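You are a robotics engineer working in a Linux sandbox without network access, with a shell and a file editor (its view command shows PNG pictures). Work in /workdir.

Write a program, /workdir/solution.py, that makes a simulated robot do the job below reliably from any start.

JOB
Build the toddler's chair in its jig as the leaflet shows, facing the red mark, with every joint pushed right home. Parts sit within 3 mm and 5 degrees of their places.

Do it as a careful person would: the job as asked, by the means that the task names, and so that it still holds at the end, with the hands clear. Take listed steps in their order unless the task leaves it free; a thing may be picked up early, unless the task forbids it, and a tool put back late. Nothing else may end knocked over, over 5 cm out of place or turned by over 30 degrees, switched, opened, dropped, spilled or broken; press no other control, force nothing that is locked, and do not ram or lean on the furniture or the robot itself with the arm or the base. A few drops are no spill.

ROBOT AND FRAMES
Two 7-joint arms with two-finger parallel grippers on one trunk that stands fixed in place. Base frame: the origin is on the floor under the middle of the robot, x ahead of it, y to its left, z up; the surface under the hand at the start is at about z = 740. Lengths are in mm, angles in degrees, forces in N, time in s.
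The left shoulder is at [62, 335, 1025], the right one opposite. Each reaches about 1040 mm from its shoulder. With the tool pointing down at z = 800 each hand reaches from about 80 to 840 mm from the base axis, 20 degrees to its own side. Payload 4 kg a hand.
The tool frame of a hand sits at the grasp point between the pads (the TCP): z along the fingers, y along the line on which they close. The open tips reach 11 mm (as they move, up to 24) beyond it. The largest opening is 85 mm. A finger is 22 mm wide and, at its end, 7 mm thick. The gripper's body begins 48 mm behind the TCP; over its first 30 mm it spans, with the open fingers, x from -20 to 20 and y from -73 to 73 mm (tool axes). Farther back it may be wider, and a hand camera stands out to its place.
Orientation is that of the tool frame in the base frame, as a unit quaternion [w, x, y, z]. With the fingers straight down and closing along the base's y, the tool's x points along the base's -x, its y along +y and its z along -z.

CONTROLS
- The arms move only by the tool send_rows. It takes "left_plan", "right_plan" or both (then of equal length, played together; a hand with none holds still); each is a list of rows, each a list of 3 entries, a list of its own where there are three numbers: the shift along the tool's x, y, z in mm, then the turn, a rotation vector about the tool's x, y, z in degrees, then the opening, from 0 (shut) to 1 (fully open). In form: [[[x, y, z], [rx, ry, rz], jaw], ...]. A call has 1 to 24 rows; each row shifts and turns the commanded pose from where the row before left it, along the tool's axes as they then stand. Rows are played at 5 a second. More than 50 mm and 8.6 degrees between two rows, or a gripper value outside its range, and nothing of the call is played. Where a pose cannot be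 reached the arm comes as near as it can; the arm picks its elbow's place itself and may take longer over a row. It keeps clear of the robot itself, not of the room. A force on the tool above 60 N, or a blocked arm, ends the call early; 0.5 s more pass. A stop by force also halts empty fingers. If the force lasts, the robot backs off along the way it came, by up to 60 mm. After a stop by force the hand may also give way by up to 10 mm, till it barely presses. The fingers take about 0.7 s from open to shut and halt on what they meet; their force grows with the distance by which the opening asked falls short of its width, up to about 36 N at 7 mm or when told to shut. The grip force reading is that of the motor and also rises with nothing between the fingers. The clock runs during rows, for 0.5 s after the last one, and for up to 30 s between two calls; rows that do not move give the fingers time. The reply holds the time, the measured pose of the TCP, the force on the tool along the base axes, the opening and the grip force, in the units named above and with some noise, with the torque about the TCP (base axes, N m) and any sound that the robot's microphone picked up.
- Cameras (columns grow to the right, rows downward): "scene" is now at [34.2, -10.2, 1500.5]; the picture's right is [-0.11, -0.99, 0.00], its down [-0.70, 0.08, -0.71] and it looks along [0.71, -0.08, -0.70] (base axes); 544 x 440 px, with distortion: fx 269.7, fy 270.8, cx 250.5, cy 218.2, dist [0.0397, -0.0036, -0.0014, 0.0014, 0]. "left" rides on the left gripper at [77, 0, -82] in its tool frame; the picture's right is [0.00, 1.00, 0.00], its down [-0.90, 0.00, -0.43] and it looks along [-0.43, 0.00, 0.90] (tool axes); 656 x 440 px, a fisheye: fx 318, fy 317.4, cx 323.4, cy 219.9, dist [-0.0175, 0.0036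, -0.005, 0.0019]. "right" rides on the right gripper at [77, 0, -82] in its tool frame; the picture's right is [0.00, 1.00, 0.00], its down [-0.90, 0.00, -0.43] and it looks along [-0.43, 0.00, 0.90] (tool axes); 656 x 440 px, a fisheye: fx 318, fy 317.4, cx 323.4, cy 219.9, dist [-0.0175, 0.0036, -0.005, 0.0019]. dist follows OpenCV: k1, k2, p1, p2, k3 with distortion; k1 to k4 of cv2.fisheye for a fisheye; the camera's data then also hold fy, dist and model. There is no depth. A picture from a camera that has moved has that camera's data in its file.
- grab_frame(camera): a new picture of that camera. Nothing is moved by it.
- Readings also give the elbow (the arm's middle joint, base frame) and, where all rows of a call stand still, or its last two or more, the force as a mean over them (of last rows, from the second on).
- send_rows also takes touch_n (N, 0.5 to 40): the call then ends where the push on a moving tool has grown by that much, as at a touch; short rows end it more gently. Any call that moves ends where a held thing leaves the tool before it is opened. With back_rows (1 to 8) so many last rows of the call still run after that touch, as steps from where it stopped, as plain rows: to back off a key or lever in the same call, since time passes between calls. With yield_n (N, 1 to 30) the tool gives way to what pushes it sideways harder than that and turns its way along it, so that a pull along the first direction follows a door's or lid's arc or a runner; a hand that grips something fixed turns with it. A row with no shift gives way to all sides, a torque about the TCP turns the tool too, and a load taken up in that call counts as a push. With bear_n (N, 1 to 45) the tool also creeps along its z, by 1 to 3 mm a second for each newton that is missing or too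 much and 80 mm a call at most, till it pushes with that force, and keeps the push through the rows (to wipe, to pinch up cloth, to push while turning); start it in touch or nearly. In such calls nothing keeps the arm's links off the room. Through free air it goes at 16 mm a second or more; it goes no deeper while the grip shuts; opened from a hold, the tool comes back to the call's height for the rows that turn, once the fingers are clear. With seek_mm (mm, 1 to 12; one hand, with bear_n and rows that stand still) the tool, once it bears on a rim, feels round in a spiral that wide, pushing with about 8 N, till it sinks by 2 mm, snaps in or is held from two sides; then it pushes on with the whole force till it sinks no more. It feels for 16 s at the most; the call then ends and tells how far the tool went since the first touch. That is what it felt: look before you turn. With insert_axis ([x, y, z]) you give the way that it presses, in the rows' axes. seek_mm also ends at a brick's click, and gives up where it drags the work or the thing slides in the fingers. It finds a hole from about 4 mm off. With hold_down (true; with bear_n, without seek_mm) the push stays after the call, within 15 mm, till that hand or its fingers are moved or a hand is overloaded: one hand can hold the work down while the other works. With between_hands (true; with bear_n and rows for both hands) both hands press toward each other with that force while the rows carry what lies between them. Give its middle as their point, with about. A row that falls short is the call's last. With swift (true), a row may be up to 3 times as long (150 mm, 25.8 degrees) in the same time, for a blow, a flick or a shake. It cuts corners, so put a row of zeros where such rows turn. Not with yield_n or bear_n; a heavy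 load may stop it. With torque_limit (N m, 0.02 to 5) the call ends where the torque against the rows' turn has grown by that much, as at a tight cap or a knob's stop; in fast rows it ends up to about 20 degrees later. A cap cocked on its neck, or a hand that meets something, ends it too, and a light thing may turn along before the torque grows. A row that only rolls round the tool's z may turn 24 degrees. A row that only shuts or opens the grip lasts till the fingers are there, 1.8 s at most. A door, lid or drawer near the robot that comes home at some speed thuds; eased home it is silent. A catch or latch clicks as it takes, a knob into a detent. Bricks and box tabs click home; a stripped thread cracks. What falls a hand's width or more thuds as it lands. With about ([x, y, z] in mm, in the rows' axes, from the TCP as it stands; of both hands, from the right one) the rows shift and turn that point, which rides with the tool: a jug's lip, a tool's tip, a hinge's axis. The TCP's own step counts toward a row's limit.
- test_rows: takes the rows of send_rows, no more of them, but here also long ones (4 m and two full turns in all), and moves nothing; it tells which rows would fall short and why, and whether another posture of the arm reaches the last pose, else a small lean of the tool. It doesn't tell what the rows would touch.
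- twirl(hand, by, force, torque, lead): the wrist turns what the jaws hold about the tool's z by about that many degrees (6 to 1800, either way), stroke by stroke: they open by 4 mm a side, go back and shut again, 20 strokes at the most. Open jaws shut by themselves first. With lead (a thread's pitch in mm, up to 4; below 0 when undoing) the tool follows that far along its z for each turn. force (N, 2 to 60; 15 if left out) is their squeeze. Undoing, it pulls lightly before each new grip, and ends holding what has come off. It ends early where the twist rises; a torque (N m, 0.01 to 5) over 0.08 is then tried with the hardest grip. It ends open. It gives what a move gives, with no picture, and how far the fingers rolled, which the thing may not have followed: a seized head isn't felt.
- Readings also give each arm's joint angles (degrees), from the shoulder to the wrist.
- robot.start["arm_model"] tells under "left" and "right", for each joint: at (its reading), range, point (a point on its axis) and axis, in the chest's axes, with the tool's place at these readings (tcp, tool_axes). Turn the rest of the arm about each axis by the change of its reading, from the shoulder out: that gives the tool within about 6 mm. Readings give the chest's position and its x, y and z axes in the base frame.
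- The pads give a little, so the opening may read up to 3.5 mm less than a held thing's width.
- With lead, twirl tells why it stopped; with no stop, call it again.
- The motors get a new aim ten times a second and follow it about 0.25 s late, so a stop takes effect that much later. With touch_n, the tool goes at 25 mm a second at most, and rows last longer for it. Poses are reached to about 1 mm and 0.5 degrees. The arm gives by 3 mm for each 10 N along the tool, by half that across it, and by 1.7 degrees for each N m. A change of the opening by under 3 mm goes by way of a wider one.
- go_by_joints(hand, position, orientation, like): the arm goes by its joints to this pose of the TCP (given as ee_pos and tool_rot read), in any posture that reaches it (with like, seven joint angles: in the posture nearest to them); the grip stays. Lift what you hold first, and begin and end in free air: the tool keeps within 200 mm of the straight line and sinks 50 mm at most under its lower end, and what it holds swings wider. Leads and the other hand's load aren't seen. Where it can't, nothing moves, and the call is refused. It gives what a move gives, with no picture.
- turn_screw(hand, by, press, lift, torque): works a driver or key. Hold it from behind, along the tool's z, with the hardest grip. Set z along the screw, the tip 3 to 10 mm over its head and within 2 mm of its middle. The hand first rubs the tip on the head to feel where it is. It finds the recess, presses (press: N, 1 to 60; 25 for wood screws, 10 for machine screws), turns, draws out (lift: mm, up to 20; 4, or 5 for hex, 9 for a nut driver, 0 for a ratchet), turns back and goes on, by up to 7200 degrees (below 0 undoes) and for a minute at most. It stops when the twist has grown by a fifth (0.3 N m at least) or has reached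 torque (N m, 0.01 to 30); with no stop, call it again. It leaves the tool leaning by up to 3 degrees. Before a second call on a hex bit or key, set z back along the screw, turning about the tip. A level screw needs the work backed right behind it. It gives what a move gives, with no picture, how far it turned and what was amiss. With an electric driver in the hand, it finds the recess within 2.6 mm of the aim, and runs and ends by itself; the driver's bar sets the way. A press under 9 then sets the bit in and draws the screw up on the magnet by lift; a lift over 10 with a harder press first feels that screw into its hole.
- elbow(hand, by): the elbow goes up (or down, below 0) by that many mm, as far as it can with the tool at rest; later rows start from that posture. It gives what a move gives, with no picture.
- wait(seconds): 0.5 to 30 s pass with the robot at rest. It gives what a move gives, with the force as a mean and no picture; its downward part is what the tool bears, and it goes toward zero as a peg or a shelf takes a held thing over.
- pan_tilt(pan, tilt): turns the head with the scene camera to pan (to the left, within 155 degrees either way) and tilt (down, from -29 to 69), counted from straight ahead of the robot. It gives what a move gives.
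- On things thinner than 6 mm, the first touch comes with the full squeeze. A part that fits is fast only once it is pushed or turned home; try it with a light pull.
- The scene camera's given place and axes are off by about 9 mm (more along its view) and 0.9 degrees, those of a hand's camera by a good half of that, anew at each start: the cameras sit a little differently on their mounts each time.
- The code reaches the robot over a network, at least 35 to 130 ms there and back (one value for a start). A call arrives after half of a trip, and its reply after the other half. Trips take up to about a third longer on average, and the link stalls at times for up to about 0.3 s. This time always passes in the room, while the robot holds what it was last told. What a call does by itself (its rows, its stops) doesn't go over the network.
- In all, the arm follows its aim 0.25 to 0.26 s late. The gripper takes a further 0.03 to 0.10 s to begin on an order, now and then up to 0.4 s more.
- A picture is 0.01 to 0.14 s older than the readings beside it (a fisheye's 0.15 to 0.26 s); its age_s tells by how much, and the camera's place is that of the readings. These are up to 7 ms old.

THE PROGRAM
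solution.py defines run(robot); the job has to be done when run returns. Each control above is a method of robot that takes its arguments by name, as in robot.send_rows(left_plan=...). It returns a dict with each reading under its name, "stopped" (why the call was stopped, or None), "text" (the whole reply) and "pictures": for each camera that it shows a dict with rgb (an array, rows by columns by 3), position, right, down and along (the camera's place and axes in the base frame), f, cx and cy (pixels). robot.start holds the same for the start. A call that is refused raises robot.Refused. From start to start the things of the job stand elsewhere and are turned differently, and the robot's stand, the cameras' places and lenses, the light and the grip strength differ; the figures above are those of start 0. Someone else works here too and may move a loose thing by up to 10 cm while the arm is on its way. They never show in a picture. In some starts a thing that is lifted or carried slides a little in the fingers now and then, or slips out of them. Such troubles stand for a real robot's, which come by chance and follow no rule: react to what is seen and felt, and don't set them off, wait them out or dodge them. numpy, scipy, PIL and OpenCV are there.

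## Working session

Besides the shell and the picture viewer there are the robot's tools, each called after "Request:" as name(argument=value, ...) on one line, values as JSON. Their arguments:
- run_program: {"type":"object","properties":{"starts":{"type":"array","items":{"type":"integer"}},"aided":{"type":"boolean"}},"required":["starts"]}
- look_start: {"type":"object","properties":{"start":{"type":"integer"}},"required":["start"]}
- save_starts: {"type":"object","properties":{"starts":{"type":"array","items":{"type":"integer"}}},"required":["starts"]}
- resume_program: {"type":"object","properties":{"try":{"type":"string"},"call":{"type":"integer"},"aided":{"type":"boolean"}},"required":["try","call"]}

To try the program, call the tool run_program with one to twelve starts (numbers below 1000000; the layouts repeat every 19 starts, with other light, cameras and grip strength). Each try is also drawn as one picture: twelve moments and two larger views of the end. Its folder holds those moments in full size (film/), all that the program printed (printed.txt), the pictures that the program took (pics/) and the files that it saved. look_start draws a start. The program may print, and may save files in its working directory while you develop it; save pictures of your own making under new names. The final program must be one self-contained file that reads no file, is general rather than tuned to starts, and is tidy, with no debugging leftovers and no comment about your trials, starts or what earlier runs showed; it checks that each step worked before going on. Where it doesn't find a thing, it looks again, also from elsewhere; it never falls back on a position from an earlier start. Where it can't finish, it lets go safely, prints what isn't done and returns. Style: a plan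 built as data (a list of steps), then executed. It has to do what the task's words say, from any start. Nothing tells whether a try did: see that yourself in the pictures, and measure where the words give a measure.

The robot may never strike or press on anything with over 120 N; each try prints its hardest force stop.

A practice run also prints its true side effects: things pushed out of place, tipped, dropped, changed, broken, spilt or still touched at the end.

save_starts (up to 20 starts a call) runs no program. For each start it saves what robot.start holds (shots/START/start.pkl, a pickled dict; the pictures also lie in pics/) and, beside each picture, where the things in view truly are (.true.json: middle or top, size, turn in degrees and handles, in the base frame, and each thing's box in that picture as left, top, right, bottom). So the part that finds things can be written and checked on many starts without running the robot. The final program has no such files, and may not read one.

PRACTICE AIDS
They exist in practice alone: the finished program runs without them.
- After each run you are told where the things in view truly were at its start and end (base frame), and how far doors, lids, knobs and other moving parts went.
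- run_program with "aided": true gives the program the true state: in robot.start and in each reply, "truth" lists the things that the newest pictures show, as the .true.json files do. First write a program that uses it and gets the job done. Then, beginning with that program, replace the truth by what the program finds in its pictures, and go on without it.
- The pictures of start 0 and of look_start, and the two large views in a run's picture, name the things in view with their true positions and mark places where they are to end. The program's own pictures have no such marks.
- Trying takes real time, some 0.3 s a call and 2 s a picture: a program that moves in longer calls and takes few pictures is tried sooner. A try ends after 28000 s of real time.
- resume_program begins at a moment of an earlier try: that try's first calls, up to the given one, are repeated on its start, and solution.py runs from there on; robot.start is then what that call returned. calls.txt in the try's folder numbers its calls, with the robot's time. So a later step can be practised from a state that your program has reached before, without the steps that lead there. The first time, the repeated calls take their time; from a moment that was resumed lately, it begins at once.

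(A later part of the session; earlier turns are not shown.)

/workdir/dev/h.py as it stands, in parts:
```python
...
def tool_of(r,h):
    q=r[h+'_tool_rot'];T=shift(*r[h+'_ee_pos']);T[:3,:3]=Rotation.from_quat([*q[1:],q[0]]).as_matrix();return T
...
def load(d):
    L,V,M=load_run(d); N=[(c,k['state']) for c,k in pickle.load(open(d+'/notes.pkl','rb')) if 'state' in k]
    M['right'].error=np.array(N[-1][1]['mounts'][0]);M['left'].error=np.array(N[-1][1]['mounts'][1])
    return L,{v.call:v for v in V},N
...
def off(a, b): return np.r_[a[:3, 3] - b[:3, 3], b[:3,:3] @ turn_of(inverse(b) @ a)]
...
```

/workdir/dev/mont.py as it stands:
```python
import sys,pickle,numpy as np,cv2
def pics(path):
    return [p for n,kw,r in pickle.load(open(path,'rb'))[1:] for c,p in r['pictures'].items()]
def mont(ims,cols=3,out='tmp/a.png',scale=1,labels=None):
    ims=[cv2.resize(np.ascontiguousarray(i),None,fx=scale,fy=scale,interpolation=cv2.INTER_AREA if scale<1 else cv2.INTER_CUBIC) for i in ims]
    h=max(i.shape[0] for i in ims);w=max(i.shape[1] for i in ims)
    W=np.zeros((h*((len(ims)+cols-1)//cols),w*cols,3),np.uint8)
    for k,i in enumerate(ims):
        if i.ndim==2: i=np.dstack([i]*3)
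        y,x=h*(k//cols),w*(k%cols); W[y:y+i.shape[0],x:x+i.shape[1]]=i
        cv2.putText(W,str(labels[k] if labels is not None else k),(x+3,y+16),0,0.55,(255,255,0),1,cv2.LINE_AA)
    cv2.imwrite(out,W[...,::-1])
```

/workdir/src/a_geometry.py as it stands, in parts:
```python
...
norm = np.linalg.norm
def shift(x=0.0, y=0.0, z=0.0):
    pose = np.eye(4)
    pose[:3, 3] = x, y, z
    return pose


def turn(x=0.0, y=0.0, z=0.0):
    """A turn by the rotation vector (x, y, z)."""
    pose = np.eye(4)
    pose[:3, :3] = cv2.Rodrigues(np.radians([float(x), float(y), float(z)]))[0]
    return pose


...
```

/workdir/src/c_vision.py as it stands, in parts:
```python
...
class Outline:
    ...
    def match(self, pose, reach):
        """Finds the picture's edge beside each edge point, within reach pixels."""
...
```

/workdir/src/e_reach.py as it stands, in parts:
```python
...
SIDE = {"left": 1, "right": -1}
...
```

```bash
cd /workdir && cat > dev/t22.py <<'E'
import sys,re,numpy as np,collections
np.set_printoptions(precision=1,suppress=True,linewidth=160)
E=collections.defaultdict(list)
for d in sys.argv[1:]:
    cur=None; held=None
    for l in open(d+'/notes.txt'):
        m=re.match(r'\[(\d+)\] == (.*?) \[.*\] (.*)',l)
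        if m: cur=m[2]; desc=m[3]
        m=re.match(r'\[(\d+)\] held .*true \[(.*?)\]',l)
        if m: held=np.array(m[2].split(),float); hl=l
        elif ' held ' in l: held=None; hl=l
        m=re.match(r'\[(\d+)\] in (\w+) \[(.*?)\] ([\d.]+)',l)
        if m:
            v=np.array(m[3].split(),float); sh=v[2]-float(m[4])
            if held is not None: E[cur.split()[-1]].append(held)
            if sh>5: print(d[-7:],m[1],cur,desc,'|',hl.split('held')[1].strip(),'| in',v)
for k,v in E.items(): v=np.array(v); v=v[abs(v).max(1)<6]; print(k,len(v),v.mean(0),v.std(0))
E
python dev/t22.py runs/022_start{1,2,4,5,6,8,9,14} runs/023* runs/020* runs/017*
```

```text
_start1 223 front rail r s23/90 r0,0 g7 e0 | 33.9 [ 0.8  0.2 -0.3 -0.   0.   0.3] [0.77, 0.76, 0.8, 0.75] true [-0.5  0.   0.3] tilt 178 | in [-0.9  1.  27.3 -1.7 -0.8 -0.1]
_start1 450 left post r s30/30 r0,0 g0 e0 | 28.1 [-0.  -0.2  0.2  0.  -0.   0. ] [0.5, 0.5, 0.55, 0.6] true [0.1 1.2 0.4] tilt 1 | in [-1.5 -0.8 46.4 -0.  -0.  -0.2]
_start1 485 right post r s7/7 r0,0 g0 e0 | 28.1 [-0.1 -0.1  0.4 -0.  -0.   0. ] [0.5, 0.51, 0.52, 0.52] true [-0.3  0.5 -0.8] tilt 0 | in [-0.7  0.3 30.8  0.2  0.2  0.3]
_start4 382 left post r s22/22 r0,0 g0 e0 | 28.0 [-0.1 -0.1  0.9 -0.  -0.  -0. ] [0.47, 0.49, 0.46, 0.44] true [-0.7  0.1 -0.9] tilt 0 | in [-0.8 -0.4 31.7  0.3  0.1  0.3]
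_start5 196 left rail l s0/0 r0,0 g2 e0 | 18.0 [-0.1 -0.1  0.7  0.1  0.  -0. ] [0.65, 0.65, 0.65, 0.65] true [ 0.2  0.  -0.5] tilt 0 | in [ 0.3 -0.3 24.4 -0.1  0.1  0.1]
_start8 129 front right leg r s8/7 r0,0 g0 e0 | 38.1 [-0.   0.2  1.3 -0.1  0.  -0. ] [0.7, 0.7, 0.7, 0.7] true [ 0.  -0.1 -1.6] tilt 0 | in [-0.2  0.7 12.  -0.2  0.1 -0.1]
_start8 206 left rail r s22/22 r0,0 g0 e0 | 17.9 [-0.  -0.2  0.9  0.1  0.1 -0. ] [0.56, 0.57, 0.56, 0.57] true [-0.5  0.3 -1. ] tilt 0 | in [ 0.7  0.3 24.   0.2 -1.  -0.3]
_start8 242 left rail l s6/0 r0,0 g0 e0 | 18.1 [ 0.6  0.6 -0.8 -0.1 -1.8  0.1] [0.66, 0.63, 0.71, 0.71] true [ 0.8 -0.5 -1.5] tilt 3 | in [ 0.8  0.9 17.1  0.2 -0.3 -0. ]
_start8 288 left rail l s6/0 r0,0 g0 e0 | 18.0 [ 0.1  0.3 -0.8  0.  -0.2  0. ] [0.63, 0.64, 0.64, 0.62] true [-0.7 -0.8 -1.1] tilt 0 | in [ 0.4  0.1 20.7  0.1  0.3 -0.2]
_start8 324 left rail l s2/0 r0,0 g0 e0 | 18.0 [-0.   0.3  0.3 -0.1  0.   0.2] [0.7, 0.69, 0.69, 0.69] true [-0.3  0.  -2.1] tilt 1 | in [-0.   0.2 38.2  0.2 -0.5 -0. ]
_start8 336 left rail l s2/0 r0,0 g0 e0 | 18.0 [-1.8  0.   0.1 -0.1  7.7 -0.1] [0.36, 0.56, 0.61, 0.61] true [-0.3 -0.7 -0.8] tilt 9 | in [ 1.2 -1.6 39.7  0.2 -0.9 -0.1]
_start8 348 left rail l s2/0 r0,0 g0 e0 | 18.0 [-0.1 -0.2 10.5  0.   1.5  0.1] [0.27, 0.67, 0.68, 0.67] true [-0.3  0.1 -0.9] tilt 1 | in [ 2.2 -0.6 17.5 -0.1 -0.7  0. ]
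_start8 500 back left leg r s27/90 r-20,0 g4 e0 | 41.3 [ 0.4 -0.2  0.4 -0.2 -0.1  0. ] [0.25, 0.25, 0.31, 0.31] true [ 2.4  0.7 -1.3] tilt 4 | in [-0.1  0.2 15.7  0.1 -0.1 -0. ]
_start8 510 back left leg r s27/90 r-20,0 g4 e0 | 41.3 [ 0.5  0.3  0.4  0.2 -0.  -0. ] [0.27, 0.27, 0.34, 0.34] true [ 2.7  0.4 -2.2] tilt 4 | in [-0.   0.2 15.6  0.6 -0.6  0.1]
_start8 520 back left leg r s27/90 r-20,0 g4 e0 | 40.9 [ 0.1 -0.5  0.3 -0.3  0.  -0. ] [0.27, 0.27, 0.33, 0.33] true [ 2.1 -0.  -2.6] tilt 5 | in [ 1.   0.9 16.2  0.4 -0.1  0.2]
_start8 530 back left leg r s27/90 r-20,0 g4 e0 | 40.9 [-0.  -1.7 -0.5 -1.   0.1 -0. ] [0.28, 0.28, 0.33, 0.33] true [ 1.7  0.5 -1.2] tilt 5 | in [ 0.3  0.6 15.6  0.5 -0.1  0.4]
_start8 542 back left leg r s27/90 r-20,0 g4 e0 | 40.9 [ 0.2 -0.5  0.4 -0.3  0.   0. ] [0.28, 0.28, 0.33, 0.33] true [ 2.3 -0.2 -2.8] tilt 6 | in [-0.3  0.7 16.5  0.2  0.1 -0. ]
_start8 552 back left leg r s27/90 r-20,0 g4 e0 | 40.9 [-0.1 -2.4  0.1 -1.4  0.  -0. ] [0.3, 0.3, 0.35, 0.36] true [ 1.4  0.7 -2.8] tilt 7 | in [ 0.6  0.4 16.1  0.4 -0.3  0.1]
_start9 368 front middle board l s0/0 r0,0 g1.5 e9 | 56.0 [-0.  -0.1 -1.4 -0.3  0.   0.1] [0.69, 0.68, 0.69, 0.69] true [-0.1 -0.7  1.6] tilt 0 | in [ 1.2 -0.9 22.3 -0.1 -0.1  0.1]
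_start9 402 front middle board l s0/0 r0,0 g1.5 e9 | 55.9 [ 0.1  0.  -1.  -0.1 -0.  -0.1] [0.57, 0.55, 0.55, 0.56] true [ 0.5 -0.4  0.8] tilt 0 | in [ 0.6 -1.6 20.1 -0.4 -0.   0. ]
start14 195 left rail r s8/7 r0,0 g0 e0 | 18.3 [ 0.  -0.1 -5.4  0.1 -0.5 -0.1] [0.66, 0.67, 0.66, 0.66] true [ 0.2  0.2 -0.6] tilt 0 | in [ 2.3  1.  33.4  0.2 -0.1 -0.3]
start10 300 left rail l s30/90 r0,0 g0 e0 | 33.9 [ 0.5 -1.7  0.3 -0.   0.2  0.4] [0.74, 0.74, 0.74, 0.74] true [-1.1  0.3 -0.3] tilt 3 | in [ 1.2 -0.2 33.7 -0.4 -0.1 -0.2]
start11 164 front right leg r s7/82 r0,0 g3 e0 | 38.0 [-0.1  0.2 -0.9 -0.1  0.3  0. ] [0.69, 0.72, 0.79, 0.79] true [ 0.7 -0.3  0.3] tilt 0 | in [ 1.1 -0.7 14.5  0.  -0.6 -0.2]
start13 480 front left leg l s21/82 r-20,-25 g7 e0 | 39.7 [-1.  -6.5 -1.3  0.1  0.7 -0. ] [0.2, 0.21, 0.28, 0.35] true [-2.5  2.1  0.6] tilt 179 | in [ 0.2  0.9 14.6 -0.3 -0.2 -0.1]
start13 490 front left leg l s21/82 r-20,-25 g7 e0 | 39.7 [-0.   0.5 -0.4  0.4  0.2  0. ] [0.35, 0.35, 0.35, 0.35] true [-3.   1.8  0.3] tilt 180 | in [ 0.3 -1.  14.4 -0.1  0.3 -0.2]
start13 500 front left leg l s21/82 r-20,-25 g7 e0 | 39.7 [-0.4  0.4  0.4  0.4  0.1 -0. ] [0.35, 0.35, 0.35, 0.35] true [-2.9  1.7 -0.1] tilt 179 | in [-0.2 -0.4 14.9 -0.3 -0.2  0. ]
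start13 510 front left leg l s21/82 r-20,-25 g7 e0 | 39.7 [ 0.4  0.8 -0.4  0.6 -0.1  0. ] [0.36, 0.36, 0.36, 0.36] true [-2.6  1.6  0.7] tilt 179 | in [-0.5 -0.1 14.9 -0.2  0.2 -0.4]
start13 520 front left leg l s21/82 r-20,-25 g7 e0 | 39.1 [-0.   0.9 -0.1  0.7 -0.   0. ] [0.37, 0.37, 0.37, 0.37] true [-1.8  2.2  0.7] tilt 178 | in [-0.4 -0.4 14.9 -0.   0.  -0.1]
start13 530 front left leg l s21/82 r-20,-25 g7 e0 | 39.1 [-0.1  0.7 -0.2  0.5 -0.1 -0. ] [0.37, 0.37, 0.37, 0.37] true [-1.9  1.4  0.2] tilt 177 | in [-0.6 -0.3 14.5 -0.2 -0.  -0.3]
_start0 171 front rail r s0/0 r0,0 g0 e0 | 18.1 [-0.1 -0.1 -0.6 -0.5 -0.  -0.1] [0.75, 0.75, 0.63, 0.74] true [-0.4  0.2  0. ] tilt 0 | in [ 2.   0.3 32.   0.3 -0.1  0.3]
_start0 379 right peg r s0/0 r0,0 g0 e20 | 11.7 [-0.1 -0.5 -0.5 -0.6 -0.1 -0. ] [0.62, 0.62, 0.65, 0.66] true [ 0.4 -0.6  0.3] tilt 0 | in [ 1.   0.9 31.6 -0.1  0.1  0.2]
_start0 410 left post r s23/22 r0,0 g0 e0 | 28.2 [-0.3 -0.1  0.8 -0.   0.  -0. ] [0.52, 0.55, 0.5, 0.57] true [-0.1 -0.3 -1. ] tilt 0 | in [-1.4 -0.8 30.7  0.  -0.2  0.1]
start14 218 front rail r s5/0 r5,0 g0 e0 | 18.0 [-0.  -0.   0.5 -0.1 -0.  -0.1] [0.66, 0.64, 0.69, 0.66] true [ 0.6 -0.9  0.1] tilt 0 | in [-0.1 -0.4 23.2 -0.1 -0.2 -0. ]
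start14 267 right rail r s21/15 r15,0 g6 e0 | 18.3 [-0.6  0.3 -1.2  0.   0.8  0.5] [0.46, 0.45, 0.52, 0.54] true [-0.4 -0.3 -0.4] tilt 4 | in [-0.4  0.  34.7  0.2  0.1  0.1]
start14 471 right peg r s0/0 r0,0 g0 e20 | 12.2 [-0.2 -0.2  0.5 -0.2  0.2 -0. ] [0.69, 0.69, 0.57, 0.68] true [ 0.2 -0.3  0.2] tilt 0 | in [ 1.5  0.3 32.2 -0.2  0.2  0. ]
start18 63 back left leg r s8/7 r0,0 g0 e0 | 38.1 [-0.5  0.2  0.3  0.1  0.3 -0.1] [0.6, 0.6, 0.61, 0.61] true [-0.  -0.5  0. ] tilt 0 | in [ 0.4 -0.6 11.8  0.1 -0.1  0.2]
start18 75 back left leg r s8/7 r0,0 g0 e0 | 38.1 [-0.1 -0.1  0.1  0.   0.1 -0.1] [0.61, 0.61, 0.6, 0.61] true [ 0.  -0.2 -0.4] tilt 0 | in [ 0.1  0.8 14.3  0.6  0.   0.2]
start18 85 back left leg r s8/7 r0,0 g0 e0 | 38.1 [-0.4  0.1  0.2  0.   0.2 -0. ] [0.61, 0.62, 0.62, 0.62] true [ 0.1 -0.2 -0.3] tilt 0 | in [-0.5  0.3 13.5 -0.1  0.1  0.1]
start18 95 back left leg r s8/7 r0,0 g0 e0 | 38.1 [ 0.2  0.3 -0.   0.1 -0.1 -0.1] [0.61, 0.61, 0.61, 0.61] true [-0.4 -0.2 -0.8] tilt 0 | in [ 0.   0.4 14.1 -0.1 -0.2 -0. ]
start18 105 back left leg r s8/7 r0,0 g0 e0 | 38.1 [-2.4 -0.2  0.6 -0.   1.3 -0. ] [0.63, 0.63, 0.63, 0.63] true [ 0.5 -0.3 -1.2] tilt 2 | in [ 0.6  0.3 15.  -0.1 -0.   0. ]
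_start3 393 left post r s38/37 r0,0 g0 e0 | 27.7 [ 0.1  0.3 -0.9 -0.1  0.  -0. ] [0.65, 0.65, 0.65, 0.65] true [ 0.  -1.4  1.1] tilt 1 | in [-0.3 -2.1 45.2 -0.1 -0.2 -0.6]
_start3 459 lowest slat r s60/52 r35,0 g2 e76 | 7.9 [-0.3 -0.  -2.2 -0.  -0.   0.2] [0.65, 0.65, 0.42, 0.58] | in [ -0.4   1.2 129.8  -0.   -1.    0.3]
_start3 471 lowest slat r s60/52 r35,0 g2 e76 | 7.9 [-0.   0.1 -1.5  0.2  0.   0. ] [0.69, 0.69, 0.69, 0.69] | in [ -0.1   0.  128.3   0.2  -0.5   0.2]
_start3 483 lowest slat r s60/52 r35,0 g2 e76 | 7.9 [-0.   0.2  0.2  0.2  0.  -0.1] [0.67, 0.67, 0.68, 0.68] | in [ -0.6  -0.2 127.9   0.5  -0.8   0.2]
_start3 494 lowest slat r s60/52 r35,0 g2 e76 | 7.9 [ 0.  -0.1  0.4 -0.2 -0.   0. ] [0.67, 0.67, 0.68, 0.68] | in [ -1.   -0.  128.6   0.5  -0.4   0.2]
_start3 505 lowest slat r s60/52 r35,0 g2 e76 | 7.9 [-0.1 -0.  -0.5 -0.1  0.   0. ] [0.68, 0.67, 0.67, 0.67] | in [ -0.6   0.7 128.4   0.5  -0.4   0.2]
_start3 515 lowest slat r s60/52 r35,0 g2 e76 | 7.9 [ 0.3  0.1 -0.2  0.1  0.  -0. ] [0.68, 0.68, 0.68, 0.68] | in [ -0.4   0.2 128.3   0.4  -0.4   0.2]
start18 155 front right leg r s32/60 r10 g0 e0 | 38.0 [-0.1  0.8 -1.2  0.5 -0.1  0.1] [0.63, 0.63, 0.62, 0.62] true [ 0.2 -0.3  0.4] tilt 0 | in [ 0.4 -0.7 13.7 -0.5  0.1 -0.4]
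_start3 414 left post r s37/37 r0 g0 e0 | 28.0 [-0.1 -0.  -0.8 -0.  -0.  -0.1] [0.64, 0.64, 0.65, 0.65] true [-0.3  0.   1.1] tilt 0 | in [-0.8  0.5 45.6  0.  -0.2  0.2]
_start3 430 left post r s37/37 r0 g0 e0 | 28.0 [-0.5 -0.3  0.3 -0.1  0.2  0. ] [0.71, 0.71, 0.72, 0.72] true [-0.5 -0.3  0.8] tilt 0 | in [-1.  -4.1 45.8  0.1 -0.3  0.3]
_start3 444 left post r s37/37 r0 g0 e0 | 28.0 [ 0.2 -0.4  0.2 -0.1 -0.1  0. ] [0.7, 0.7, 0.71, 0.71] true [-0.3 -0.3  0.8] tilt 1 | in [-0.1 -9.8 46.1  0.2 -0.2 -0.4]
_start3 458 left post r s37/37 r0 g0 e0 | 28.0 [ 0.4 -0.4 -0.3 -0.2 -0.1  0. ] [0.69, 0.69, 0.69, 0.69] true [-1.  -0.1  0.2] tilt 1 | in [  0.5 -11.9  45.8   0.    0.   -0.2]
_start3 474 left post r s37/37 r0 g0 e0 | 28.0 [ 0.  -0.1 -0.3 -0.1 -0.1  0. ] [0.7, 0.7, 0.7, 0.7] true [-0.6  0.5  0.4] tilt 1 | in [  0.9 -12.8  45.5   0.   -0.4   0.4]
_start3 488 left post r s37/37 r0 g0 e0 | 28.0 [ 0.6 -0.  -0.2 -0.  -0.2  0. ] [0.69, 0.69, 0.69, 0.69] true [-1.2  0.   1.6] tilt 0 | in [  0.2 -12.5  45.3   0.2  -0.2  -0.1]
_start3 514 left post r s37/37 r0 g0 e0 | 28.1 [ 0.2  0.1 -1.4 -0.1  0.  -0. ] [0.66, 0.66, 0.67, 0.67] true [-0.6 -0.3  1.8] tilt 0 | in [  0.1 -12.6  44.9   0.   -0.3   0. ]
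_start3 528 left post r s37/37 r0 g0 e0 | 28.1 [ 0.1 -0.7  0.5 -0.1 -0.   0. ] [0.69, 0.69, 0.69, 0.69] true [-1.  -0.2  0.8] tilt 0 | in [ -0.1 -13.3  45.4   0.    0.    0.1]
_start3 542 left post r s37/37 r0 g0 e0 | 28.1 [ 0.7 -0.2 -0.  -0.1 -0.3  0.1] [0.7, 0.7, 0.7, 0.7] true [-1.1  0.1  1.2] tilt 0 | in [  0.4 -12.   45.4  -0.    0.    0.2]
_start3 558 left post r s37/37 r0 g0 e0 | 28.1 [ 0.1 -0.1 -0.   0.   0.   0. ] [0.69, 0.69, 0.7, 0.7] true [-1.   0.2  1.5] tilt 0 | in [ -0.7 -12.   45.2   0.2  -0.4  -0.2]
_start3 574 left post r s37/37 r0 g0 e0 | 28.1 [-0.5 -0.3  0.3 -0.1  0.2  0. ] [0.69, 0.69, 0.69, 0.69] true [-1.   0.5  1. ] tilt 0 | in [  0.2 -11.8  45.7   0.1  -0.2   0.5]
_start3 588 left post r s37/37 r0 g0 e0 | 28.1 [ 1.1  0.1 -0.3  0.  -0.4  0. ] [0.71, 0.71, 0.71, 0.71] true [-0.9  0.5  1.5] tilt 0 | in [  0.8 -11.8  45.3   0.   -0.   -0. ]
_start3 615 left post r s37/37 r0 g0 e0 | 27.8 [ 1.8 -0.1 -1.2 -0.  -0.8 -0. ] [0.61, 0.66, 0.67, 0.67] true [-1.   0.3  0.9] tilt 0 | in [  0.1 -11.8  45.3  -0.   -0.2  -0. ]
_start3 631 left post r s37/37 r0 g0 e0 | 27.8 [-0.6 -0.3 -0.  -0.1  0.2 -0. ] [0.67, 0.67, 0.67, 0.67] true [-0.6  0.7  1.1] tilt 0 | in [ -0.6 -12.2  45.1   0.   -0.2   0. ]
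_start3 645 left post r s37/37 r0 g0 e0 | 27.8 [ 0.  -0.2  0.3  0.   0.1 -0. ] [0.69, 0.69, 0.69, 0.69] true [-1.1  0.5  1.2] tilt 0 | in [  1.1 -11.9  45.5  -0.1  -0.1  -0.2]
_start3 661 left post r s37/37 r0 g0 e0 | 27.8 [-1.3 -0.4  0.4 -0.2  0.4  0. ] [0.68, 0.68, 0.68, 0.68] true [-0.7 -0.   0.5] tilt 0 | in [  0.3 -14.   45.7  -0.2  -0.2   0. ]
_start3 675 left post r s37/37 r0 g0 e0 | 27.8 [ 1.3  0.2 -0.9 -0.  -0.4  0. ] [0.68, 0.67, 0.67, 0.68] true [-0.6  0.7  1. ] tilt 0 | in [  0.6 -14.2  44.9   0.2  -0.2  -0.1]
_start3 689 left post r s37/37 r0 g0 e0 | 27.8 [-0.6 -0.2  0.3 -0.1  0.2  0. ] [0.7, 0.7, 0.7, 0.7] true [-0.4  0.4  1.7] tilt 0 | in [ -0.1 -14.   45.2   0.2   0.1  -0.2]
_start3 714 left post r s37/37 r0 g0 e0 | 28.0 [ 0.   0.  -1.1 -0.  -0.   0. ] [0.66, 0.66, 0.67, 0.67] true [ 0.1 -0.3  1.7] tilt 0 | in [ -0.5 -12.7  47.3  -0.1  -0.4  -0.2]
_start3 730 left post r s37/37 r0 g0 e0 | 28.0 [ 1.  -0.1 -1.4 -0.1 -0.3  0.1] [0.68, 0.69, 0.68, 0.68] true [-0.1 -0.3  0.5] tilt 0 | in [ -0.5 -12.4  46.1  -0.1   0.3  -0.2]
_start3 746 left post r s37/37 r0 g0 e0 | 28.0 [-0.2 -0.3  0.3 -0.   0.2  0. ] [0.68, 0.7, 0.7, 0.7] true [-0.2 -0.3  0.3] tilt 0 | in [  0.  -13.4  46.1   0.2  -0.3  -0. ]
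_start3 762 left post r s37/37 r0 g0 e0 | 28.0 [ 0.1 -0.5 -0.4 -0.2 -0.1  0.1] [0.67, 0.67, 0.67, 0.68] true [-0.   0.4  0.5] tilt 0 | in [ -0.9 -11.6  45.7  -0.1  -0.2   0.1]
_start3 776 left post r s37/37 r0 g0 e0 | 28.0 [ 0.4  0.2 -0.2  0.1 -0.1  0.1] [0.69, 0.69, 0.69, 0.69] true [-1.1  0.3  1.3] tilt 0 | in [  0.6 -11.8  45.5   0.1  -0.3   0.1]
_start3 790 left post r s37/37 r0 g0 e0 | 28.0 [ 0.1 -0.3 -0.1 -0.  -0.1  0. ] [0.69, 0.69, 0.69, 0.69] true [-0.4 -0.1  0.4] tilt 0 | in [  0.8 -13.   45.8   0.    0.    0.2]
_start3 816 left post r s37/37 r0 g0 e0 | 28.1 [ 0.  -0.1 -1.5 -0.   0.   0. ] [0.66, 0.65, 0.66, 0.65] true [-0.6  0.2  1.6] tilt 0 | in [  0.5 -12.9  45.1   0.2  -0.4  -0.2]
_start3 830 left post r s37/37 r0 g0 e0 | 28.1 [ 0.9  0.   0.3  0.  -0.3  0.1] [0.69, 0.69, 0.69, 0.69] true [-0.7  0.2  1.3] tilt 0 | in [  0.7 -12.5  45.4   0.2  -0.3  -0.1]
_start3 846 left post r s37/37 r0 g0 e0 | 28.1 [ 0.6  0.2 -0.   0.1 -0.2  0. ] [0.66, 0.67, 0.66, 0.66] true [-1.5  0.7  1.3] tilt 0 | in [ -0.2 -14.8  45.2  -0.3  -0.6   0.4]
_start3 862 left post r s37/37 r0 g0 e0 | 28.1 [-0.9 -0.2  0.2 -0.1  0.4  0.1] [0.68, 0.68, 0.68, 0.68] true [-1.2 -0.2  1.1] tilt 0 | in [ -1.1 -12.6  45.5   0.3  -0.1  -0. ]
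_start3 878 left post r s37/37 r0 g0 e0 | 28.1 [-0.2 -0.7 -0.2 -0.2 -0.   0. ] [0.68, 0.68, 0.67, 0.68] true [-0.8  0.3  1.2] tilt 0 | in [ -0.5 -12.2  45.3   0.   -0.1  -0. ]
_start3 892 left post r s37/37 r0 g0 e0 | 28.1 [ 0.4  0.2  0.   0.  -0.1  0. ] [0.69, 0.69, 0.69, 0.69] true [-0.6  0.4  1.3] tilt 0 | in [ -0.1 -12.4  45.4   0.2  -0.3   0. ]
_start3 920 left post r s37/37 r0 g0 e0 | 28.0 [ 0.1 -0.2 -1.6 -0.   0.  -0. ] [0.66, 0.65, 0.66, 0.65] true [0.2 0.  2.2] tilt 0 | in [  0.5 -12.5  45.2   0.    0.    0.2]
_start3 934 left post r s37/37 r0 g0 e0 | 28.0 [ 1.6 -0.   0.6  0.  -0.5  0. ] [0.7, 0.7, 0.7, 0.7] true [-0.6  0.4  1.3] tilt 0 | in [  1.1 -12.1  45.7  -0.2   0.    0.2]
_start3 948 left post r s37/37 r0 g0 e0 | 28.0 [-0.4  0.1  0.1 -0.1  0.1  0.1] [0.68, 0.68, 0.68, 0.68] true [-0.9  0.1  0.6] tilt 0 | in [  0.9 -13.   45.7  -0.1  -0.5   0.3]
_start3 962 left post r s37/37 r0 g0 e0 | 28.0 [-0.6 -0.2  0.1 -0.1  0.3  0. ] [0.69, 0.69, 0.69, 0.69] true [-0.6  0.1  0.6] tilt 0 | in [  0.7 -12.9  45.6  -0.   -0.4  -0.2]
_start3 978 left post r s37/37 r0 g0 e0 | 28.0 [ 0.  -0.2  0.1 -0.   0.   0. ] [0.69, 0.69, 0.69, 0.69] true [-1.2 -0.3  0.3] tilt 0 | in [  0.2 -13.3  45.8  -0.1  -0.4   0.2]
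_start3 992 left post r s37/37 r0 g0 e0 | 28.0 [-0.1 -0.1 -0.2  0.   0.   0. ] [0.69, 0.69, 0.69, 0.69] true [-0.6  0.1  0.5] tilt 0 | in [  0.3 -12.2  45.6  -0.   -0.2   0.1]
_start3 1017 left post r s37/37 r0 g0 e0 | 28.0 [ 0.  -0.  -1.4 -0.   0.  -0. ] [0.67, 0.67, 0.67, 0.67] true [-0.2 -0.3  1.7] tilt 0 | in [  0.1 -11.9  45.3  -0.    0.   -0.2]
_start3 1033 left post r s37/37 r0 g0 e0 | 28.0 [-0.3 -0.7  1.  -0.2  0.1  0. ] [0.67, 0.67, 0.67, 0.67] true [-0.3 -0.1  0. ] tilt 0 | in [  1.4 -14.1  46.2  -0.1  -0.2   0.3]
_start3 1049 left post r s37/37 r0 g0 e0 | 28.0 [ 1.1 -0.1 -0.5 -0.  -0.4  0. ] [0.71, 0.71, 0.71, 0.71] true [-0.7 -0.1  1.4] tilt 0 | in [ -0.2 -12.   45.6   0.4  -0.2  -0.1]
_start3 1063 left post r s37/37 r0 g0 e0 | 28.0 [ 0.2 -0.4  0.2 -0.1 -0.1  0. ] [0.7, 0.7, 0.7, 0.7] true [-0.4 -0.1  1.1] tilt 0 | in [  1.1 -11.8  45.8   0.3   0.1  -0.2]
_start3 1077 left post r s37/37 r0 g0 e0 | 28.0 [ 0.2  0.   0.1 -0.  -0.1  0. ] [0.71, 0.7, 0.7, 0.7] true [-1.2  0.1  1.3] tilt 0 | in [  1.1 -13.8  45.8  -0.3  -0.1  -0.1]
_start3 1092 left post r s37/37 r0 g0 e0 | 28.0 [-0.   0.1 -0.3  0.1  0.1  0. ] [0.69, 0.69, 0.69, 0.69] true [-1.2  0.   1.4] tilt 0 | in [  0.1 -11.7  45.7   0.1   0.    0.2]
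_start3 1124 left post r s45/45 r0 g0 e0 | 27.9 [-0.1 -0.1 -1.1 -0.  -0.   0.1] [0.64, 0.64, 0.57, 0.68] true [-0.3  0.4  0.6] tilt 0 | in [  0.5 -12.7  45.7   0.4   0.4   0. ]
_start3 1138 left post r s45/45 r0 g0 e0 | 27.9 [ 1.1 -0.1  0.1  0.  -0.4  0.1] [0.69, 0.69, 0.69, 0.69] true [-0.7  0.2  0.6] tilt 0 | in [ 1.  -5.1 45.8 -0.2 -0.   0. ]
_start3 1152 left post r s45/45 r0 g0 e0 | 27.9 [-0.1  0.4  0.   0.1  0.   0.1] [0.68, 0.68, 0.68, 0.68] true [-0.7 -0.2  0.4] tilt 0 | in [ 0.5 -1.8 45.4 -0.   0.   0.3]
_start3 1166 left post r s45/45 r0 g0 e0 | 27.9 [ 0.1 -0.1  0.3  0.  -0.1  0.1] [0.69, 0.69, 0.69, 0.69] true [-0.8  0.4  1.1] tilt 0 | in [ 0.5  6.3 45.9  0.  -0.2 -0.2]
_start3 1182 left post r s45/45 r0 g0 e0 | 27.9 [-1.4  0.3  0.6  0.1  0.5  0.1] [0.7, 0.68, 0.68, 0.7] true [-0.1  0.1  0.2] tilt 0 | in [ 0.7 13.  46.4  0.1 -0.1 -0.1]
_start3 1196 left post r s45/45 r0 g0 e0 | 27.9 [-0.2 -0.2  0.1 -0.1  0.   0.1] [0.69, 0.71, 0.7, 0.68] true [-0.4  0.3  0.1] tilt 0 | in [ 0.8 15.3 46.5  0.1 -0.1  0.1]
_start3 1222 left post r s37/37 r0 g0 e0 | 27.8 [-0.1 -0.1 -1.5 -0.  -0.  -0. ] [0.64, 0.64, 0.65, 0.65] true [-0.4 -0.3  1.8] tilt 0 | in [ 0.5 14.9 45.1  0.  -0.  -0.1]
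_start3 1238 left post r s37/37 r0 g0 e0 | 27.8 [ 1.  -0.6  0.6 -0.1 -0.3  0. ] [0.68, 0.67, 0.68, 0.67] true [-0.6  0.7  1.2] tilt 0 | in [ 1.  13.6 45.8  0.1 -0.  -0.2]
_start3 1254 left post r s37/37 r0 g0 e0 | 27.8 [-0.2  0.3  0.1 -0.1  0.1  0. ] [0.71, 0.71, 0.71, 0.71] true [-0.6 -0.5  0.9] tilt 0 | in [ 0.3 15.  46.1 -0.1  0.3 -0.1]
_start3 1268 left post r s37/37 r0 g0 e0 | 27.8 [-0.3 -0.4 -0.2 -0.1  0.1 -0. ] [0.7, 0.7, 0.7, 0.7] true [-0.9  0.4  0.5] tilt 0 | in [ 0.5 14.8 45.6  0.  -0.3  0.1]
_start3 1284 left post r s37/37 r0 g0 e0 | 27.8 [ 0.4  0.2 -0.  -0.  -0.1  0. ] [0.7, 0.7, 0.7, 0.71] true [-1.  -0.2  1.2] tilt 0 | in [ 1.2 14.2 45.8 -0.  -0.2 -0. ]
_start3 1300 left post r s37/37 r0 g0 e0 | 27.8 [ 0.4 -0.5 -0.3 -0.  -0.1  0. ] [0.69, 0.7, 0.7, 0.7] true [-0.5  0.2  1.9] tilt 0 | in [ 0.3 13.9 45.4  0.1 -0.3  0.4]
_start3 1327 left post r s37/37 r0 g0 e0 | 28.2 [  1.3  -0.  -12.7  -0.   -0.6   0.1] [0.36, 0.63, 0.65, 0.64] true [-1.   0.   1.6] tilt 0 | in [ 1.  13.4 44.5  0.3  0.1 -0.1]
_start3 1339 left post r s37/37 r0 g0 e0 | 28.2 [-0.1 -0.3  0.4 -0.1  0.   0.1] [0.66, 0.66, 0.66, 0.66] true [-0.7  0.7  1.8] tilt 1 | in [ 0.1 13.  44.9 -0.  -0.5  0. ]
_start3 1352 left post r s37/37 r0 g0 e0 | 28.2 [ 0.1 -0.5  0.4 -0.1 -0.1  0.1] [0.65, 0.66, 0.66, 0.66] true [-1.   0.2  0.9] tilt 1 | in [ 0.5 14.5 45.4  0.5 -0.2 -0.4]
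_start3 1362 left post r s37/37 r0 g0 e0 | 28.2 [-0.5 -0.3 -0.1 -0.1  0.2  0.1] [0.68, 0.68, 0.68, 0.68] true [-0.7  0.1  0.8] tilt 1 | in [ 0.6 13.7 45.3 -0.1 -0.1  0.2]
_start3 1374 left post r s37/37 r0 g0 e0 | 28.2 [ 0.4  0.1 -0.1 -0.  -0.1  0.1] [0.68, 0.68, 0.68, 0.68] true [-0.9  0.7  1.1] tilt 1 | in [ 0.2 14.5 44.9  0.  -0.4  0.5]
_start3 1387 left post r s37/37 r0 g0 e0 | 28.2 [-0.7 -0.5 -0.1 -0.1  0.2  0.1] [0.68, 0.67, 0.67, 0.68] true [-1.1  0.4  1.1] tilt 1 | in [ 0.6 14.5 45.1 -0.1 -0.   0. ]
_start3 1414 left post r s37/37 r0 g0 e0 | 28.1 [-0.2 -0.2 -1.6  0.  -0.1  0.1] [0.64, 0.64, 0.64, 0.64] true [-0.4  0.2  1.9] tilt 0 | in [ 0.4 13.8 47.8  0.2 -0.4 -0. ]
_start3 1428 left post r s37/37 r0 g0 e0 | 28.1 [ 0.7 -0.  -2.2 -0.1 -0.2  0.1] [0.68, 0.68, 0.68, 0.68] true [-0.3 -0.1  0.5] tilt 0 | in [ 0.7 14.3 45.8  0.2 -0.3  0. ]
_start3 1443 left post r s37/37 r0 g0 e0 | 28.1 [-0.  -0.3 -0.2 -0.1  0.   0.1] [0.7, 0.7, 0.7, 0.69] true [-0.5  0.1  0.7] tilt 0 | in [ 0.7 13.6 45.7 -0.1  0.3 -0.3]
_start3 1457 left post r s37/37 r0 g0 e0 | 28.1 [ 0.5 -0.3  0.  -0.1 -0.3  0.1] [0.68, 0.69, 0.69, 0.69] true [-0.8  0.6  0.4] tilt 1 | in [ 0.6 13.7 45.6 -0.1 -0.3  0.2]
_start3 1473 left post r s37/37 r0 g0 e0 | 28.1 [-0.9  0.  -0.2  0.   0.4  0.1] [0.7, 0.7, 0.7, 0.7] true [-0.9  0.6  1.3] tilt 1 | in [ 0.5 13.9 45.5  0.3 -0.   0.3]
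_start3 1489 left post r s37/37 r0 g0 e0 | 28.1 [ 0.3  0.1  0.1 -0.  -0.   0.1] [0.7, 0.7, 0.7, 0.7] true [-0.8  0.9  0.8] tilt 0 | in [ 0.7 14.6 45.6  0.1 -0.2 -0.3]
leg 106 [ 0.   0.  -0.3] [0.9 0.6 0.7]
rail 79 [ 0.1 -0.1  0.2] [0.4 0.4 0.8]
board 64 [ 0.1 -0.1  0.9] [0.4 0.4 0.5]
peg 25 [ 0.   0.  -0.1] [0.4 0.4 0.6]
post 101 [-0.6  0.1  0.9] [0.4 0.4 0.8]
aside 5 [-0.1 -0.3  0.2] [0.4 0.4 0.4]
```

```bash
cd /workdir && export OMP_NUM_THREADS=1 && cat > dev/t23.py <<'E'
"""commanded against measured poses round insertions"""
exec(open('dev/h.py').read())
import re
def track(d):
    L=pickle.load(open(d+'/log.pkl','rb')); aim={h:tool_of(L[0][2],h) for h in SIDE}; out={}
    for i,(n,kw,r) in enumerate(L):
        if n=='go_by_joints':
            h=kw['hand']; T=shift(*kw['position']); T[:3,:3]=Rotation.from_quat(np.roll(kw['orientation'],-1)).as_matrix()
        elif n=='send_rows':
            h='left' if 'left_plan' in kw else 'right'; T=aim[h]
            for s,t,j in kw[h+'_plan']: T=T@shift(*s)@turn(*t)
        else: continue
        M=tool_of(r,h); out[i]=dict(n=n,h=h,move=off(T,aim[h]),err=off(M,T),stop=r['stopped'],F=np.array(r[h+'_ft_force']),Tq=np.array(r[h+'_torque']),q=np.array(r[h+'_joint angles']),M=M,T=T,kw=kw)
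        aim[h]=M if r['stopped'] else T
    return L,out
if __name__=='__main__':
  np.set_printoptions(precision=1)
  for a in sys.argv[1:]:
    d,c=a.split(':'); L,O=track(d); print(a)
    for i in range(int(c)-5,int(c)+1):
        if i in O: o=O[i]; print(' ',i,o['n'][:4],'move',o['move'][:3],'err',o['err'],'F',o['F'],'stop' if o['stop'] else '')
E
python dev/t23.py runs/022_start14:195 runs/022_start5:196 runs/022_start8:206 runs/020_start0:171 runs/022_start1:450 runs/023_start10:300 runs/022_start8:129 runs/020_start18:63
```

```text
runs/022_start14:195
  191 go_b move [-320.9  153.3   71.5] err [-0.5  0.3  0.1 -0.1 -0.1  0. ] F [-0.7 -0.1 -0.4] 
  192 go_b move [  1.1   0.2 -24.8] err [ 0.7 -0.1  0.5  0.1  0.1 -0.2] F [ 0.6  0.8 -0.7] 
  193 send move [-0.7  0.1 -0.5] err [-0.3 -0.3 -0.1  0.1 -0.2  0.3] F [-0.2  0.5 -1.1] 
  194 send move [1.  0.1 0.7] err [-0.1  0.2 -1.5  0.2  0.1  0.1] F [-0.1  0.9 -0.5] 
  195 send move [  0.    0.  -48.6] err [ 2.   0.7 42.   0.3 -0.3 -0. ] F [-0.6 -0.2  0.8] stop
runs/022_start5:196
  191 go_b move [-154.6   20.8  -43.6] err [-0.2 -0.2  0.1 -0.  -0.   0.1] F [-0.1  0.  -0.6] 
  194 go_b move [  0.7   0.2 -30.9] err [ 0.6 -0.4  0.2  0.1  0.1  0.1] F [-0.7  0.4 -0.5] 
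  195 send move [-0.6  0.4 -0.2] err [ 0.1 -0.5 -0.3  0.2  0.2  0.1] F [-0.2 -0.3 -1.3] 
  196 send move [  0.    0.  -49.6] err [ 0.9 -0.6 34.1 -0.1  0.2  0.1] F [ 1.5 -0.2  0. ] stop
runs/022_start8:206
  203 go_b move [ -0.6   0.3 -31.2] err [-0.4  0.1 -0.7  0.  -0.1 -0.1] F [-0.1  0.9 -1.6] 
  204 send move [ 0.4 -0.1  0.7] err [-0.6  0.2  0.1  0.  -0.1 -0.1] F [-0.1  0.9 -0.8] 
  205 send move [ 0.2 -0.1 -0.7] err [ 0.3  0.   0.5  0.  -0.2 -0.2] F [ 0.1  0.3 -0.3] 
  206 send move [  0.    0.  -50.4] err [ 0.1  0.4 34.5  0.2 -1.1 -0.4] F [-1.5 -1.  -0.5] stop
runs/020_start0:171
  166 go_b move [-89.1 279.9 231.3] err [-0.1  0.3 -0.4  0.   0.2 -0.2] F [ 0.5 -1.  -1.2] 
  167 go_b move [ -0.  -0. -90.] err [-0.3 -0.4 -0.2  0.   0.2 -0.3] F [ 0.   0.1 -1.5] 
  170 go_b move [  0.1  -1.1 -29.2] err [ 0.3 -0.3 -0.   0.1 -0.   0.1] F [-0.5 -0.2 -0.6] 
  171 send move [  0.   0. -50.] err [ 2.   0.3 42.   0.3 -0.1  0.3] F [ 0.   0.6 -1.3] stop
runs/022_start1:450
  447 go_b move [ -1.5  -0.4 -29.5] err [ 0.1 -0.7  0.8  0.1 -0.  -0.2] F [ 0.  -0.7 -0.7] 
  448 send move [-0.1  0.7 -0.8] err [-0.6  0.2  0.4  0.  -0.   0.1] F [-0.5 -0.1 -1. ] 
  449 send move [ 0.8 -0.9  0.3] err [-1.1  0.5 -0.5 -0.   0.1 -0.1] F [-0.2  0.  -1.4] 
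  450 send move [  0.   0. -16.] err [-0.1  0.1 10.8 -0.  -0.  -0.1] F [-0.2 -0.2  0. ] stop
runs/023_start10:300
  297 go_b move [ -0.4   1.8 -30.3] err [ 0.6 -0.3 -0.8  0.1  0.1  0. ] F [ 1.3  0.  -0.6] 
  298 send move [-0.6  0.3  0.8] err [-0.1 -0.2 -0.   0.2  0.3  0.1] F [ 0.1  0.9 -1.2] 
  299 send move [ 0.7 -0.  -0.7] err [-0.7 -0.2  0.7  0.2  0.   0. ] F [ 0.4  0.5 -0.7] 
  300 send move [  0.    0.  -11.7] err [ 1.1 -0.4  5.5 -0.2  0.2 -0.1] F [ 1.4 -0.3 -0.2] stop
runs/022_start8:129
  124 go_b move [ -54.9  231.7 -180. ] err [-0.1  0.1 -0.1 -0.2  0.   0.2] F [ 0.1  0.5 -1.9] 
  127 go_b move [ -0.3  -0.3 -30.9] err [-0.3 -0.8  0.1  0.2  0.1  0.1] F [-0.9 -0.5 -0.9] 
  128 send move [ 0.3  0.8 -0.1] err [-0.7 -0.5 -0.2  0.3  0.2  0.2] F [ 0.5  0.6 -1.7] 
  129 send move [  0.    0.  -29.6] err [-0.6 -0.1 21.8  0.   0.2  0. ] F [-0.3  0.5 -1.7] stop
runs/020_start18:63
  58 go_b move [217.9 317.6  65.8] err [-0.2 -0.3 -0.1  0.1  0.  -0.3] F [ 0.4 -0.3 -1.4] 
  59 go_b move [ -0.  -0. -40.] err [ 0.4  0.  -0.9  0.1  0.  -0.3] F [ 0.1 -0.1 -1.5] 
  62 go_b move [ -0.3   0.  -30.6] err [-0.   0.6 -0.   0.2 -0.1  0.2] F [-0.1 -0.3 -1.9] 
  63 send move [  0.   0. -30.] err [ 0.4 -0.6 21.7  0.1 -0.1  0.2] F [ 0.  -0.7 -1.9] stop
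```

```bash
cd /workdir && export OMP_NUM_THREADS=1 && cat > dev/t24.py <<'E'
__name__='x'
exec(open('dev/t23.py').read())
G=collections.defaultdict(list); W=[]; S=collections.defaultdict(list)
for d in glob.glob('runs/02[23]_*'):
    if not os.path.exists(d+'/log.pkl'): continue
    L,O=track(d); bad=set()
    since=False
    for i in sorted(O):
        o=O[i]
        if o['n']=='go_by_joints' and not o['stop']: since=True
        if o['stop']: since=False
        o['ok']=since
    for i,o in O.items():
        if not o['ok'] or norm(o['F'])>4: continue
        if i+1<len(L) and L[i+1][0]=='wait': W.append(off(tool_of(L[i+1][2],o['h']),o['M']))
        m=norm(o['move'][:3]); k=o['n'][:4]+(' 0' if m<0.01 else ' <3' if m<3 else ' <60' if m<60 else ' far')
        if 'touch_n' in o['kw']: k+=' touch'
        p=O.get(i-1)
        if p and p['ok'] and p['h']==o['h']: G[k].append(np.r_[p['err'],o['err']])
print('wait',len(W),np.std(W,0))
for k,v in sorted(G.items()):
    v=np.array(v); v=v[abs(v).max(1)<5]
    print(k,len(v),'mean',v[:,6:].mean(0),'sd',v[:,6:].std(0),'corr',np.array([np.corrcoef(v[:,j],v[:,6+j])[0,1] for j in range(6)]))
E
python dev/t24.py
```

```text
wait 1512 [0.18 0.22 0.3  0.06 0.07 0.07]
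go_b <3 2 mean [-0.04  0.13 -0.02  0.16 -0.   -0.1 ] sd [0.18 0.01 0.66 0.   0.   0.06] corr [-1. -1.  1. -1.  1.  1.]
go_b <60 289 mean [ 0.01 -0.04 -0.03  0.03  0.02 -0.  ] sd [0.31 0.3  0.39 0.13 0.13 0.14] corr [0.02 0.15 0.16 0.49 0.38 0.47]
go_b far 830 mean [-0.03  0.03 -0.07  0.02  0.01 -0.01] sd [0.31 0.33 0.42 0.14 0.13 0.14] corr [0.02 0.   0.09 0.1  0.06 0.16]
send 0 576 mean [ 0.03  0.03  0.03  0.01  0.01 -0.01] sd [0.4  0.39 0.46 0.13 0.13 0.13] corr [0.87 0.85 0.59 0.67 0.74 0.72]
send <3 178 mean [ 0.05 -0.03 -0.06  0.01  0.01  0.  ] sd [0.54 0.52 0.59 0.15 0.16 0.16] corr [0.62 0.49 0.49 0.23 0.33 0.18]
send <3 touch 6 mean [-0.09 -0.37 -0.24 -0.04  0.06  0.04] sd [0.36 0.26 0.52 0.1  0.1  0.17] corr [ 0.57  0.56 -0.28  0.78  0.44  1.  ]
send <60 48 mean [-0.07  0.05  0.2  -0.01 -0.02 -0.01] sd [0.63 0.75 0.64 0.12 0.12 0.16] corr [0.32 0.32 0.47 0.85 0.74 0.91]
send <60 touch 499 mean [-0.    0.04 -0.06  0.01  0.01 -0.  ] sd [0.58 0.55 0.62 0.13 0.12 0.14] corr [0.09 0.09 0.12 0.84 0.77 0.66]
send far 5 mean [-0.26 -0.   -0.65  0.01 -0.05 -0.06] sd [0.78 0.85 0.9  0.13 0.13 0.1 ] corr [0.15 0.61 0.81 0.91 0.83 0.95]
send far touch 26 mean [0.06 0.04 0.18 0.04 0.03 0.03] sd [0.81 0.65 0.51 0.13 0.15 0.16] corr [-0.12 -0.24 -0.18  0.88  0.89  0.35]
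```

```bash
cd /workdir && cat > solution.py <<'E'
import numpy as np
def run(robot):
    np.set_printoptions(precision=2,suppress=True)
    home=lambda: robot.go_by_joints(hand='right',position=[520,-300,1080],orientation=[0,0,1,0])
    r=home()
    for n,L,t in [(1,0.5,0),(1,1,0),(1,2,0),(1,4,0),(1,8,0),(1,24,0),(8,0.5,0),(8,1,0),(4,2,0),(24,0.33,0),(2,4,0),(12,4,0),(8,1,9),(1,8,9)]:
        D=[]
        for i in range(24):
            p=np.array(r['right_ee_pos']); s=(-1)**i
            r=robot.send_rows(right_plan=[[[0,0,s*L],[0,0,0],1]]*n,**({'touch_n':t} if t else {}))
            D.append(np.array(r['right_ee_pos'])-p+[0,0,s*L*n])
        D=np.array(D); print(n,L,t,'step sd',np.sqrt((D**2).mean(0)),'spread',D.cumsum(0).std(0))
        r=home()
    D=[]
    for i in range(24):
        r=robot.go_by_joints(hand='right',position=[520,-300,1080-8*(i%2)],orientation=[0,0,1,0]); D.append(np.array(r['right_ee_pos'])-[520,-300,1080-8*(i%2)])
    print('joints',np.mean(D,0),np.std(D,0))
    for kw in ({},{'insert_axis':[0.6,0,0.8]},{'insert_axis':[0.6,0,0.8],'seek_mm':3}):
        for n in (1,2,5):
            r=home(); p=np.array(r['right_ee_pos']); t=r['time_s']
            try:
                r=robot.send_rows(right_plan=[[[0,0,0],[0,0,0],1]]*n,bear_n=4,**kw); print(kw,n,np.array(r['right_ee_pos'])-p,round(r['time_s']-t,1),r['stopped'])
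            except robot.Refused as e: print(kw,e); break
    print(r['text'][:500])
E
```

```text
(no output)
```

Request:
run_program(starts=[0], aided=true)

```text
start 0: the program ran to its end; ended at 663 s after 393 calls; force stops 0; side effects: none; picture: runs/024_start0/film.png
truly, at the start (base frame, mm): slotted leg middle [433.0, -223.0, 805.0], turned -44.0 degrees; slotted leg middle [459.0, -314.0, 805.0], turned 180.0 degrees; slotted leg middle [461.0, -416.0, 805.0], turned -139.0 degrees; slotted leg middle [581.0, -570.0, 805.0], turned -89.0 degrees; plain rail middle [520.0, -289.0, 757.0], turned 91.0 degrees; plain rail middle [575.0, -325.0, 757.0], turned -93.0 degrees; pinned rail middle [856.0, -79.0, 765.0], turned 13.0 degrees; pinned rail middle [634.0, -318.0, 765.0], turned -100.0 degrees; seat board middle [454.0, 283.0, 748.0], turned -87.0 degrees; seat board middle [539.0, 269.0, 748.0], turned -90.0 degrees; seat board middle [623.0, 260.0, 748.0], turned -88.0 degrees; seat board middle [728.0, 226.0, 748.0], turned -90.0 degrees; square peg middle [595.0, -482.0, 793.0], turned -83.0 degrees; square peg middle [650.0, -476.0, 793.0], turned -83.0 degrees; grooved post middle [724.0, -466.0, 844.0], turned -83.0 degrees; grooved post middle [788.0, -458.0, 844.0], turned 97.0 degrees
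truly, at the end (base frame, mm): slotted leg middle [433.0, -223.0, 805.0], turned -44.0 degrees; slotted leg middle [459.0, -314.0, 805.0], turned 180.0 degrees; slotted leg middle [461.0, -416.0, 805.0], turned -139.0 degrees; slotted leg middle [581.0, -570.0, 805.0], turned -89.0 degrees; plain rail middle [520.0, -289.0, 757.0], turned 91.0 degrees; plain rail middle [575.0, -325.0, 757.0], turned -93.0 degrees; pinned rail middle [856.0, -79.0, 765.0], turned 13.0 degrees; pinned rail middle [634.0, -318.0, 765.0], turned -100.0 degrees; seat board middle [454.0, 283.0, 748.0], turned -87.0 degrees; seat board middle [539.0, 269.0, 748.0], turned -90.0 degrees; seat board middle [623.0, 260.0, 748.0], turned -88.0 degrees; seat board middle [728.0, 226.0, 748.0], turned -90.0 degrees; square peg middle [595.0, -482.0, 793.0], turned -83.0 degrees; square peg middle [650.0, -476.0, 793.0], turned -83.0 degrees; grooved post middle [724.0, -466.0, 844.0], turned -83.0 degrees; grooved post middle [788.0, -458.0, 844.0], turned 97.0 degrees
1 0.5 0 step sd [0.54 0.31 0.5 ] spread [0.58 0.49 0.38]
1 1 0 step sd [0.59 0.56 0.58] spread [0.6  0.47 0.5 ]
1 2 0 step sd [0.3  0.4  0.61] spread [0.27 0.49 0.69]
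1 4 0 step sd [0.62 0.55 0.68] spread [0.5  0.63 0.59]
1 8 0 step sd [0.62 0.68 0.71] spread [0.64 0.57 0.63]
1 24 0 step sd [1.05 0.83 1.63] spread [0.83 0.84 1.5 ]
8 0.5 0 step sd [0.77 0.73 0.74] spread [0.51 0.61 0.6 ]
8 1 0 step sd [0.75 0.68 0.73] spread [0.51 0.45 0.58]
4 2 0 step sd [0.61 1.07 0.57] spread [0.43 0.74 0.41]
24 0.33 0 step sd [0.8  0.88 0.94] spread [0.56 0.52 0.58]
2 4 0 step sd [0.66 0.8  0.71] spread [0.5  0.58 0.51]
12 4 0 step sd [0.75 0.8  0.92] spread [0.5  0.58 0.66]
8 1 9 step sd [0.58 0.88 0.95] spread [0.41 0.58 0.6 ]
1 8 9 step sd [0.53 0.94 0.76] spread [0.44 0.8  0.61]
joints [ 0.05 -0.06  0.1 ] [0.22 0.2  0.25]
{} 1 [ 0.1  0.1 -1.4] 0.9 None
{} 2 [-0.2  0.  -3.5] 1.1 None
{} 5 [ 0.5 -0.1 -8.2] 1.6 None
{'insert_axis': [0.6, 0, 0.8]} 1 [-0.7  0.2 -1.3] 0.9 None
{'insert_axis': [0.6, 0, 0.8]} 2 [-1.9 -0.1 -2.3] 1.0 None
{'insert_axis': [0.6, 0, 0.8]} 5 [-5.5  0.3 -6.8] 1.6 None
{'insert_axis': [0.6, 0, 0.8], 'seek_mm': 3} 1 [-47.6  -0.1 -63.9] 12.6 None
{'insert_axis': [0.6, 0, 0.8], 'seek_mm': 3} 2 [-47.    0.4 -63.5] 12.6 None
{'insert_axis': [0.6, 0, 0.8], 'seek_mm': 3} 5 [-49.    0.6 -64.1] 12.7 None
time_s: 663.1
left_ee_pos: [452.0, 84.1, 1068.6]
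left_tool_rot: [0.0, 0.0, 1.0, 0.0]
left_ft_force: [0.2, 0.8, 0.3]
left_mean force: [0.05, -0.06, -0.03]
left_torque: [-0.03, -0.03, 0.02]
left_opening: 85.1
left_gripper_force: 0.0
left_joint angles: [17.8, 22.7, -22.0, 75.6, 8.4, 83.3, 140.8]
left_elbow: [215.0, 286.6, 1414.3]
right_ee_pos: [471.6, -299.8, 1015.9]
right_tool_rot: [0.0, 0.0, 1.0, 0.0]
right_ft_force: [-0.1, -0.5, 0.2]
right_mean force: [0.06, -0.06, -0.18]
right_torque: [0.02, 0.
```

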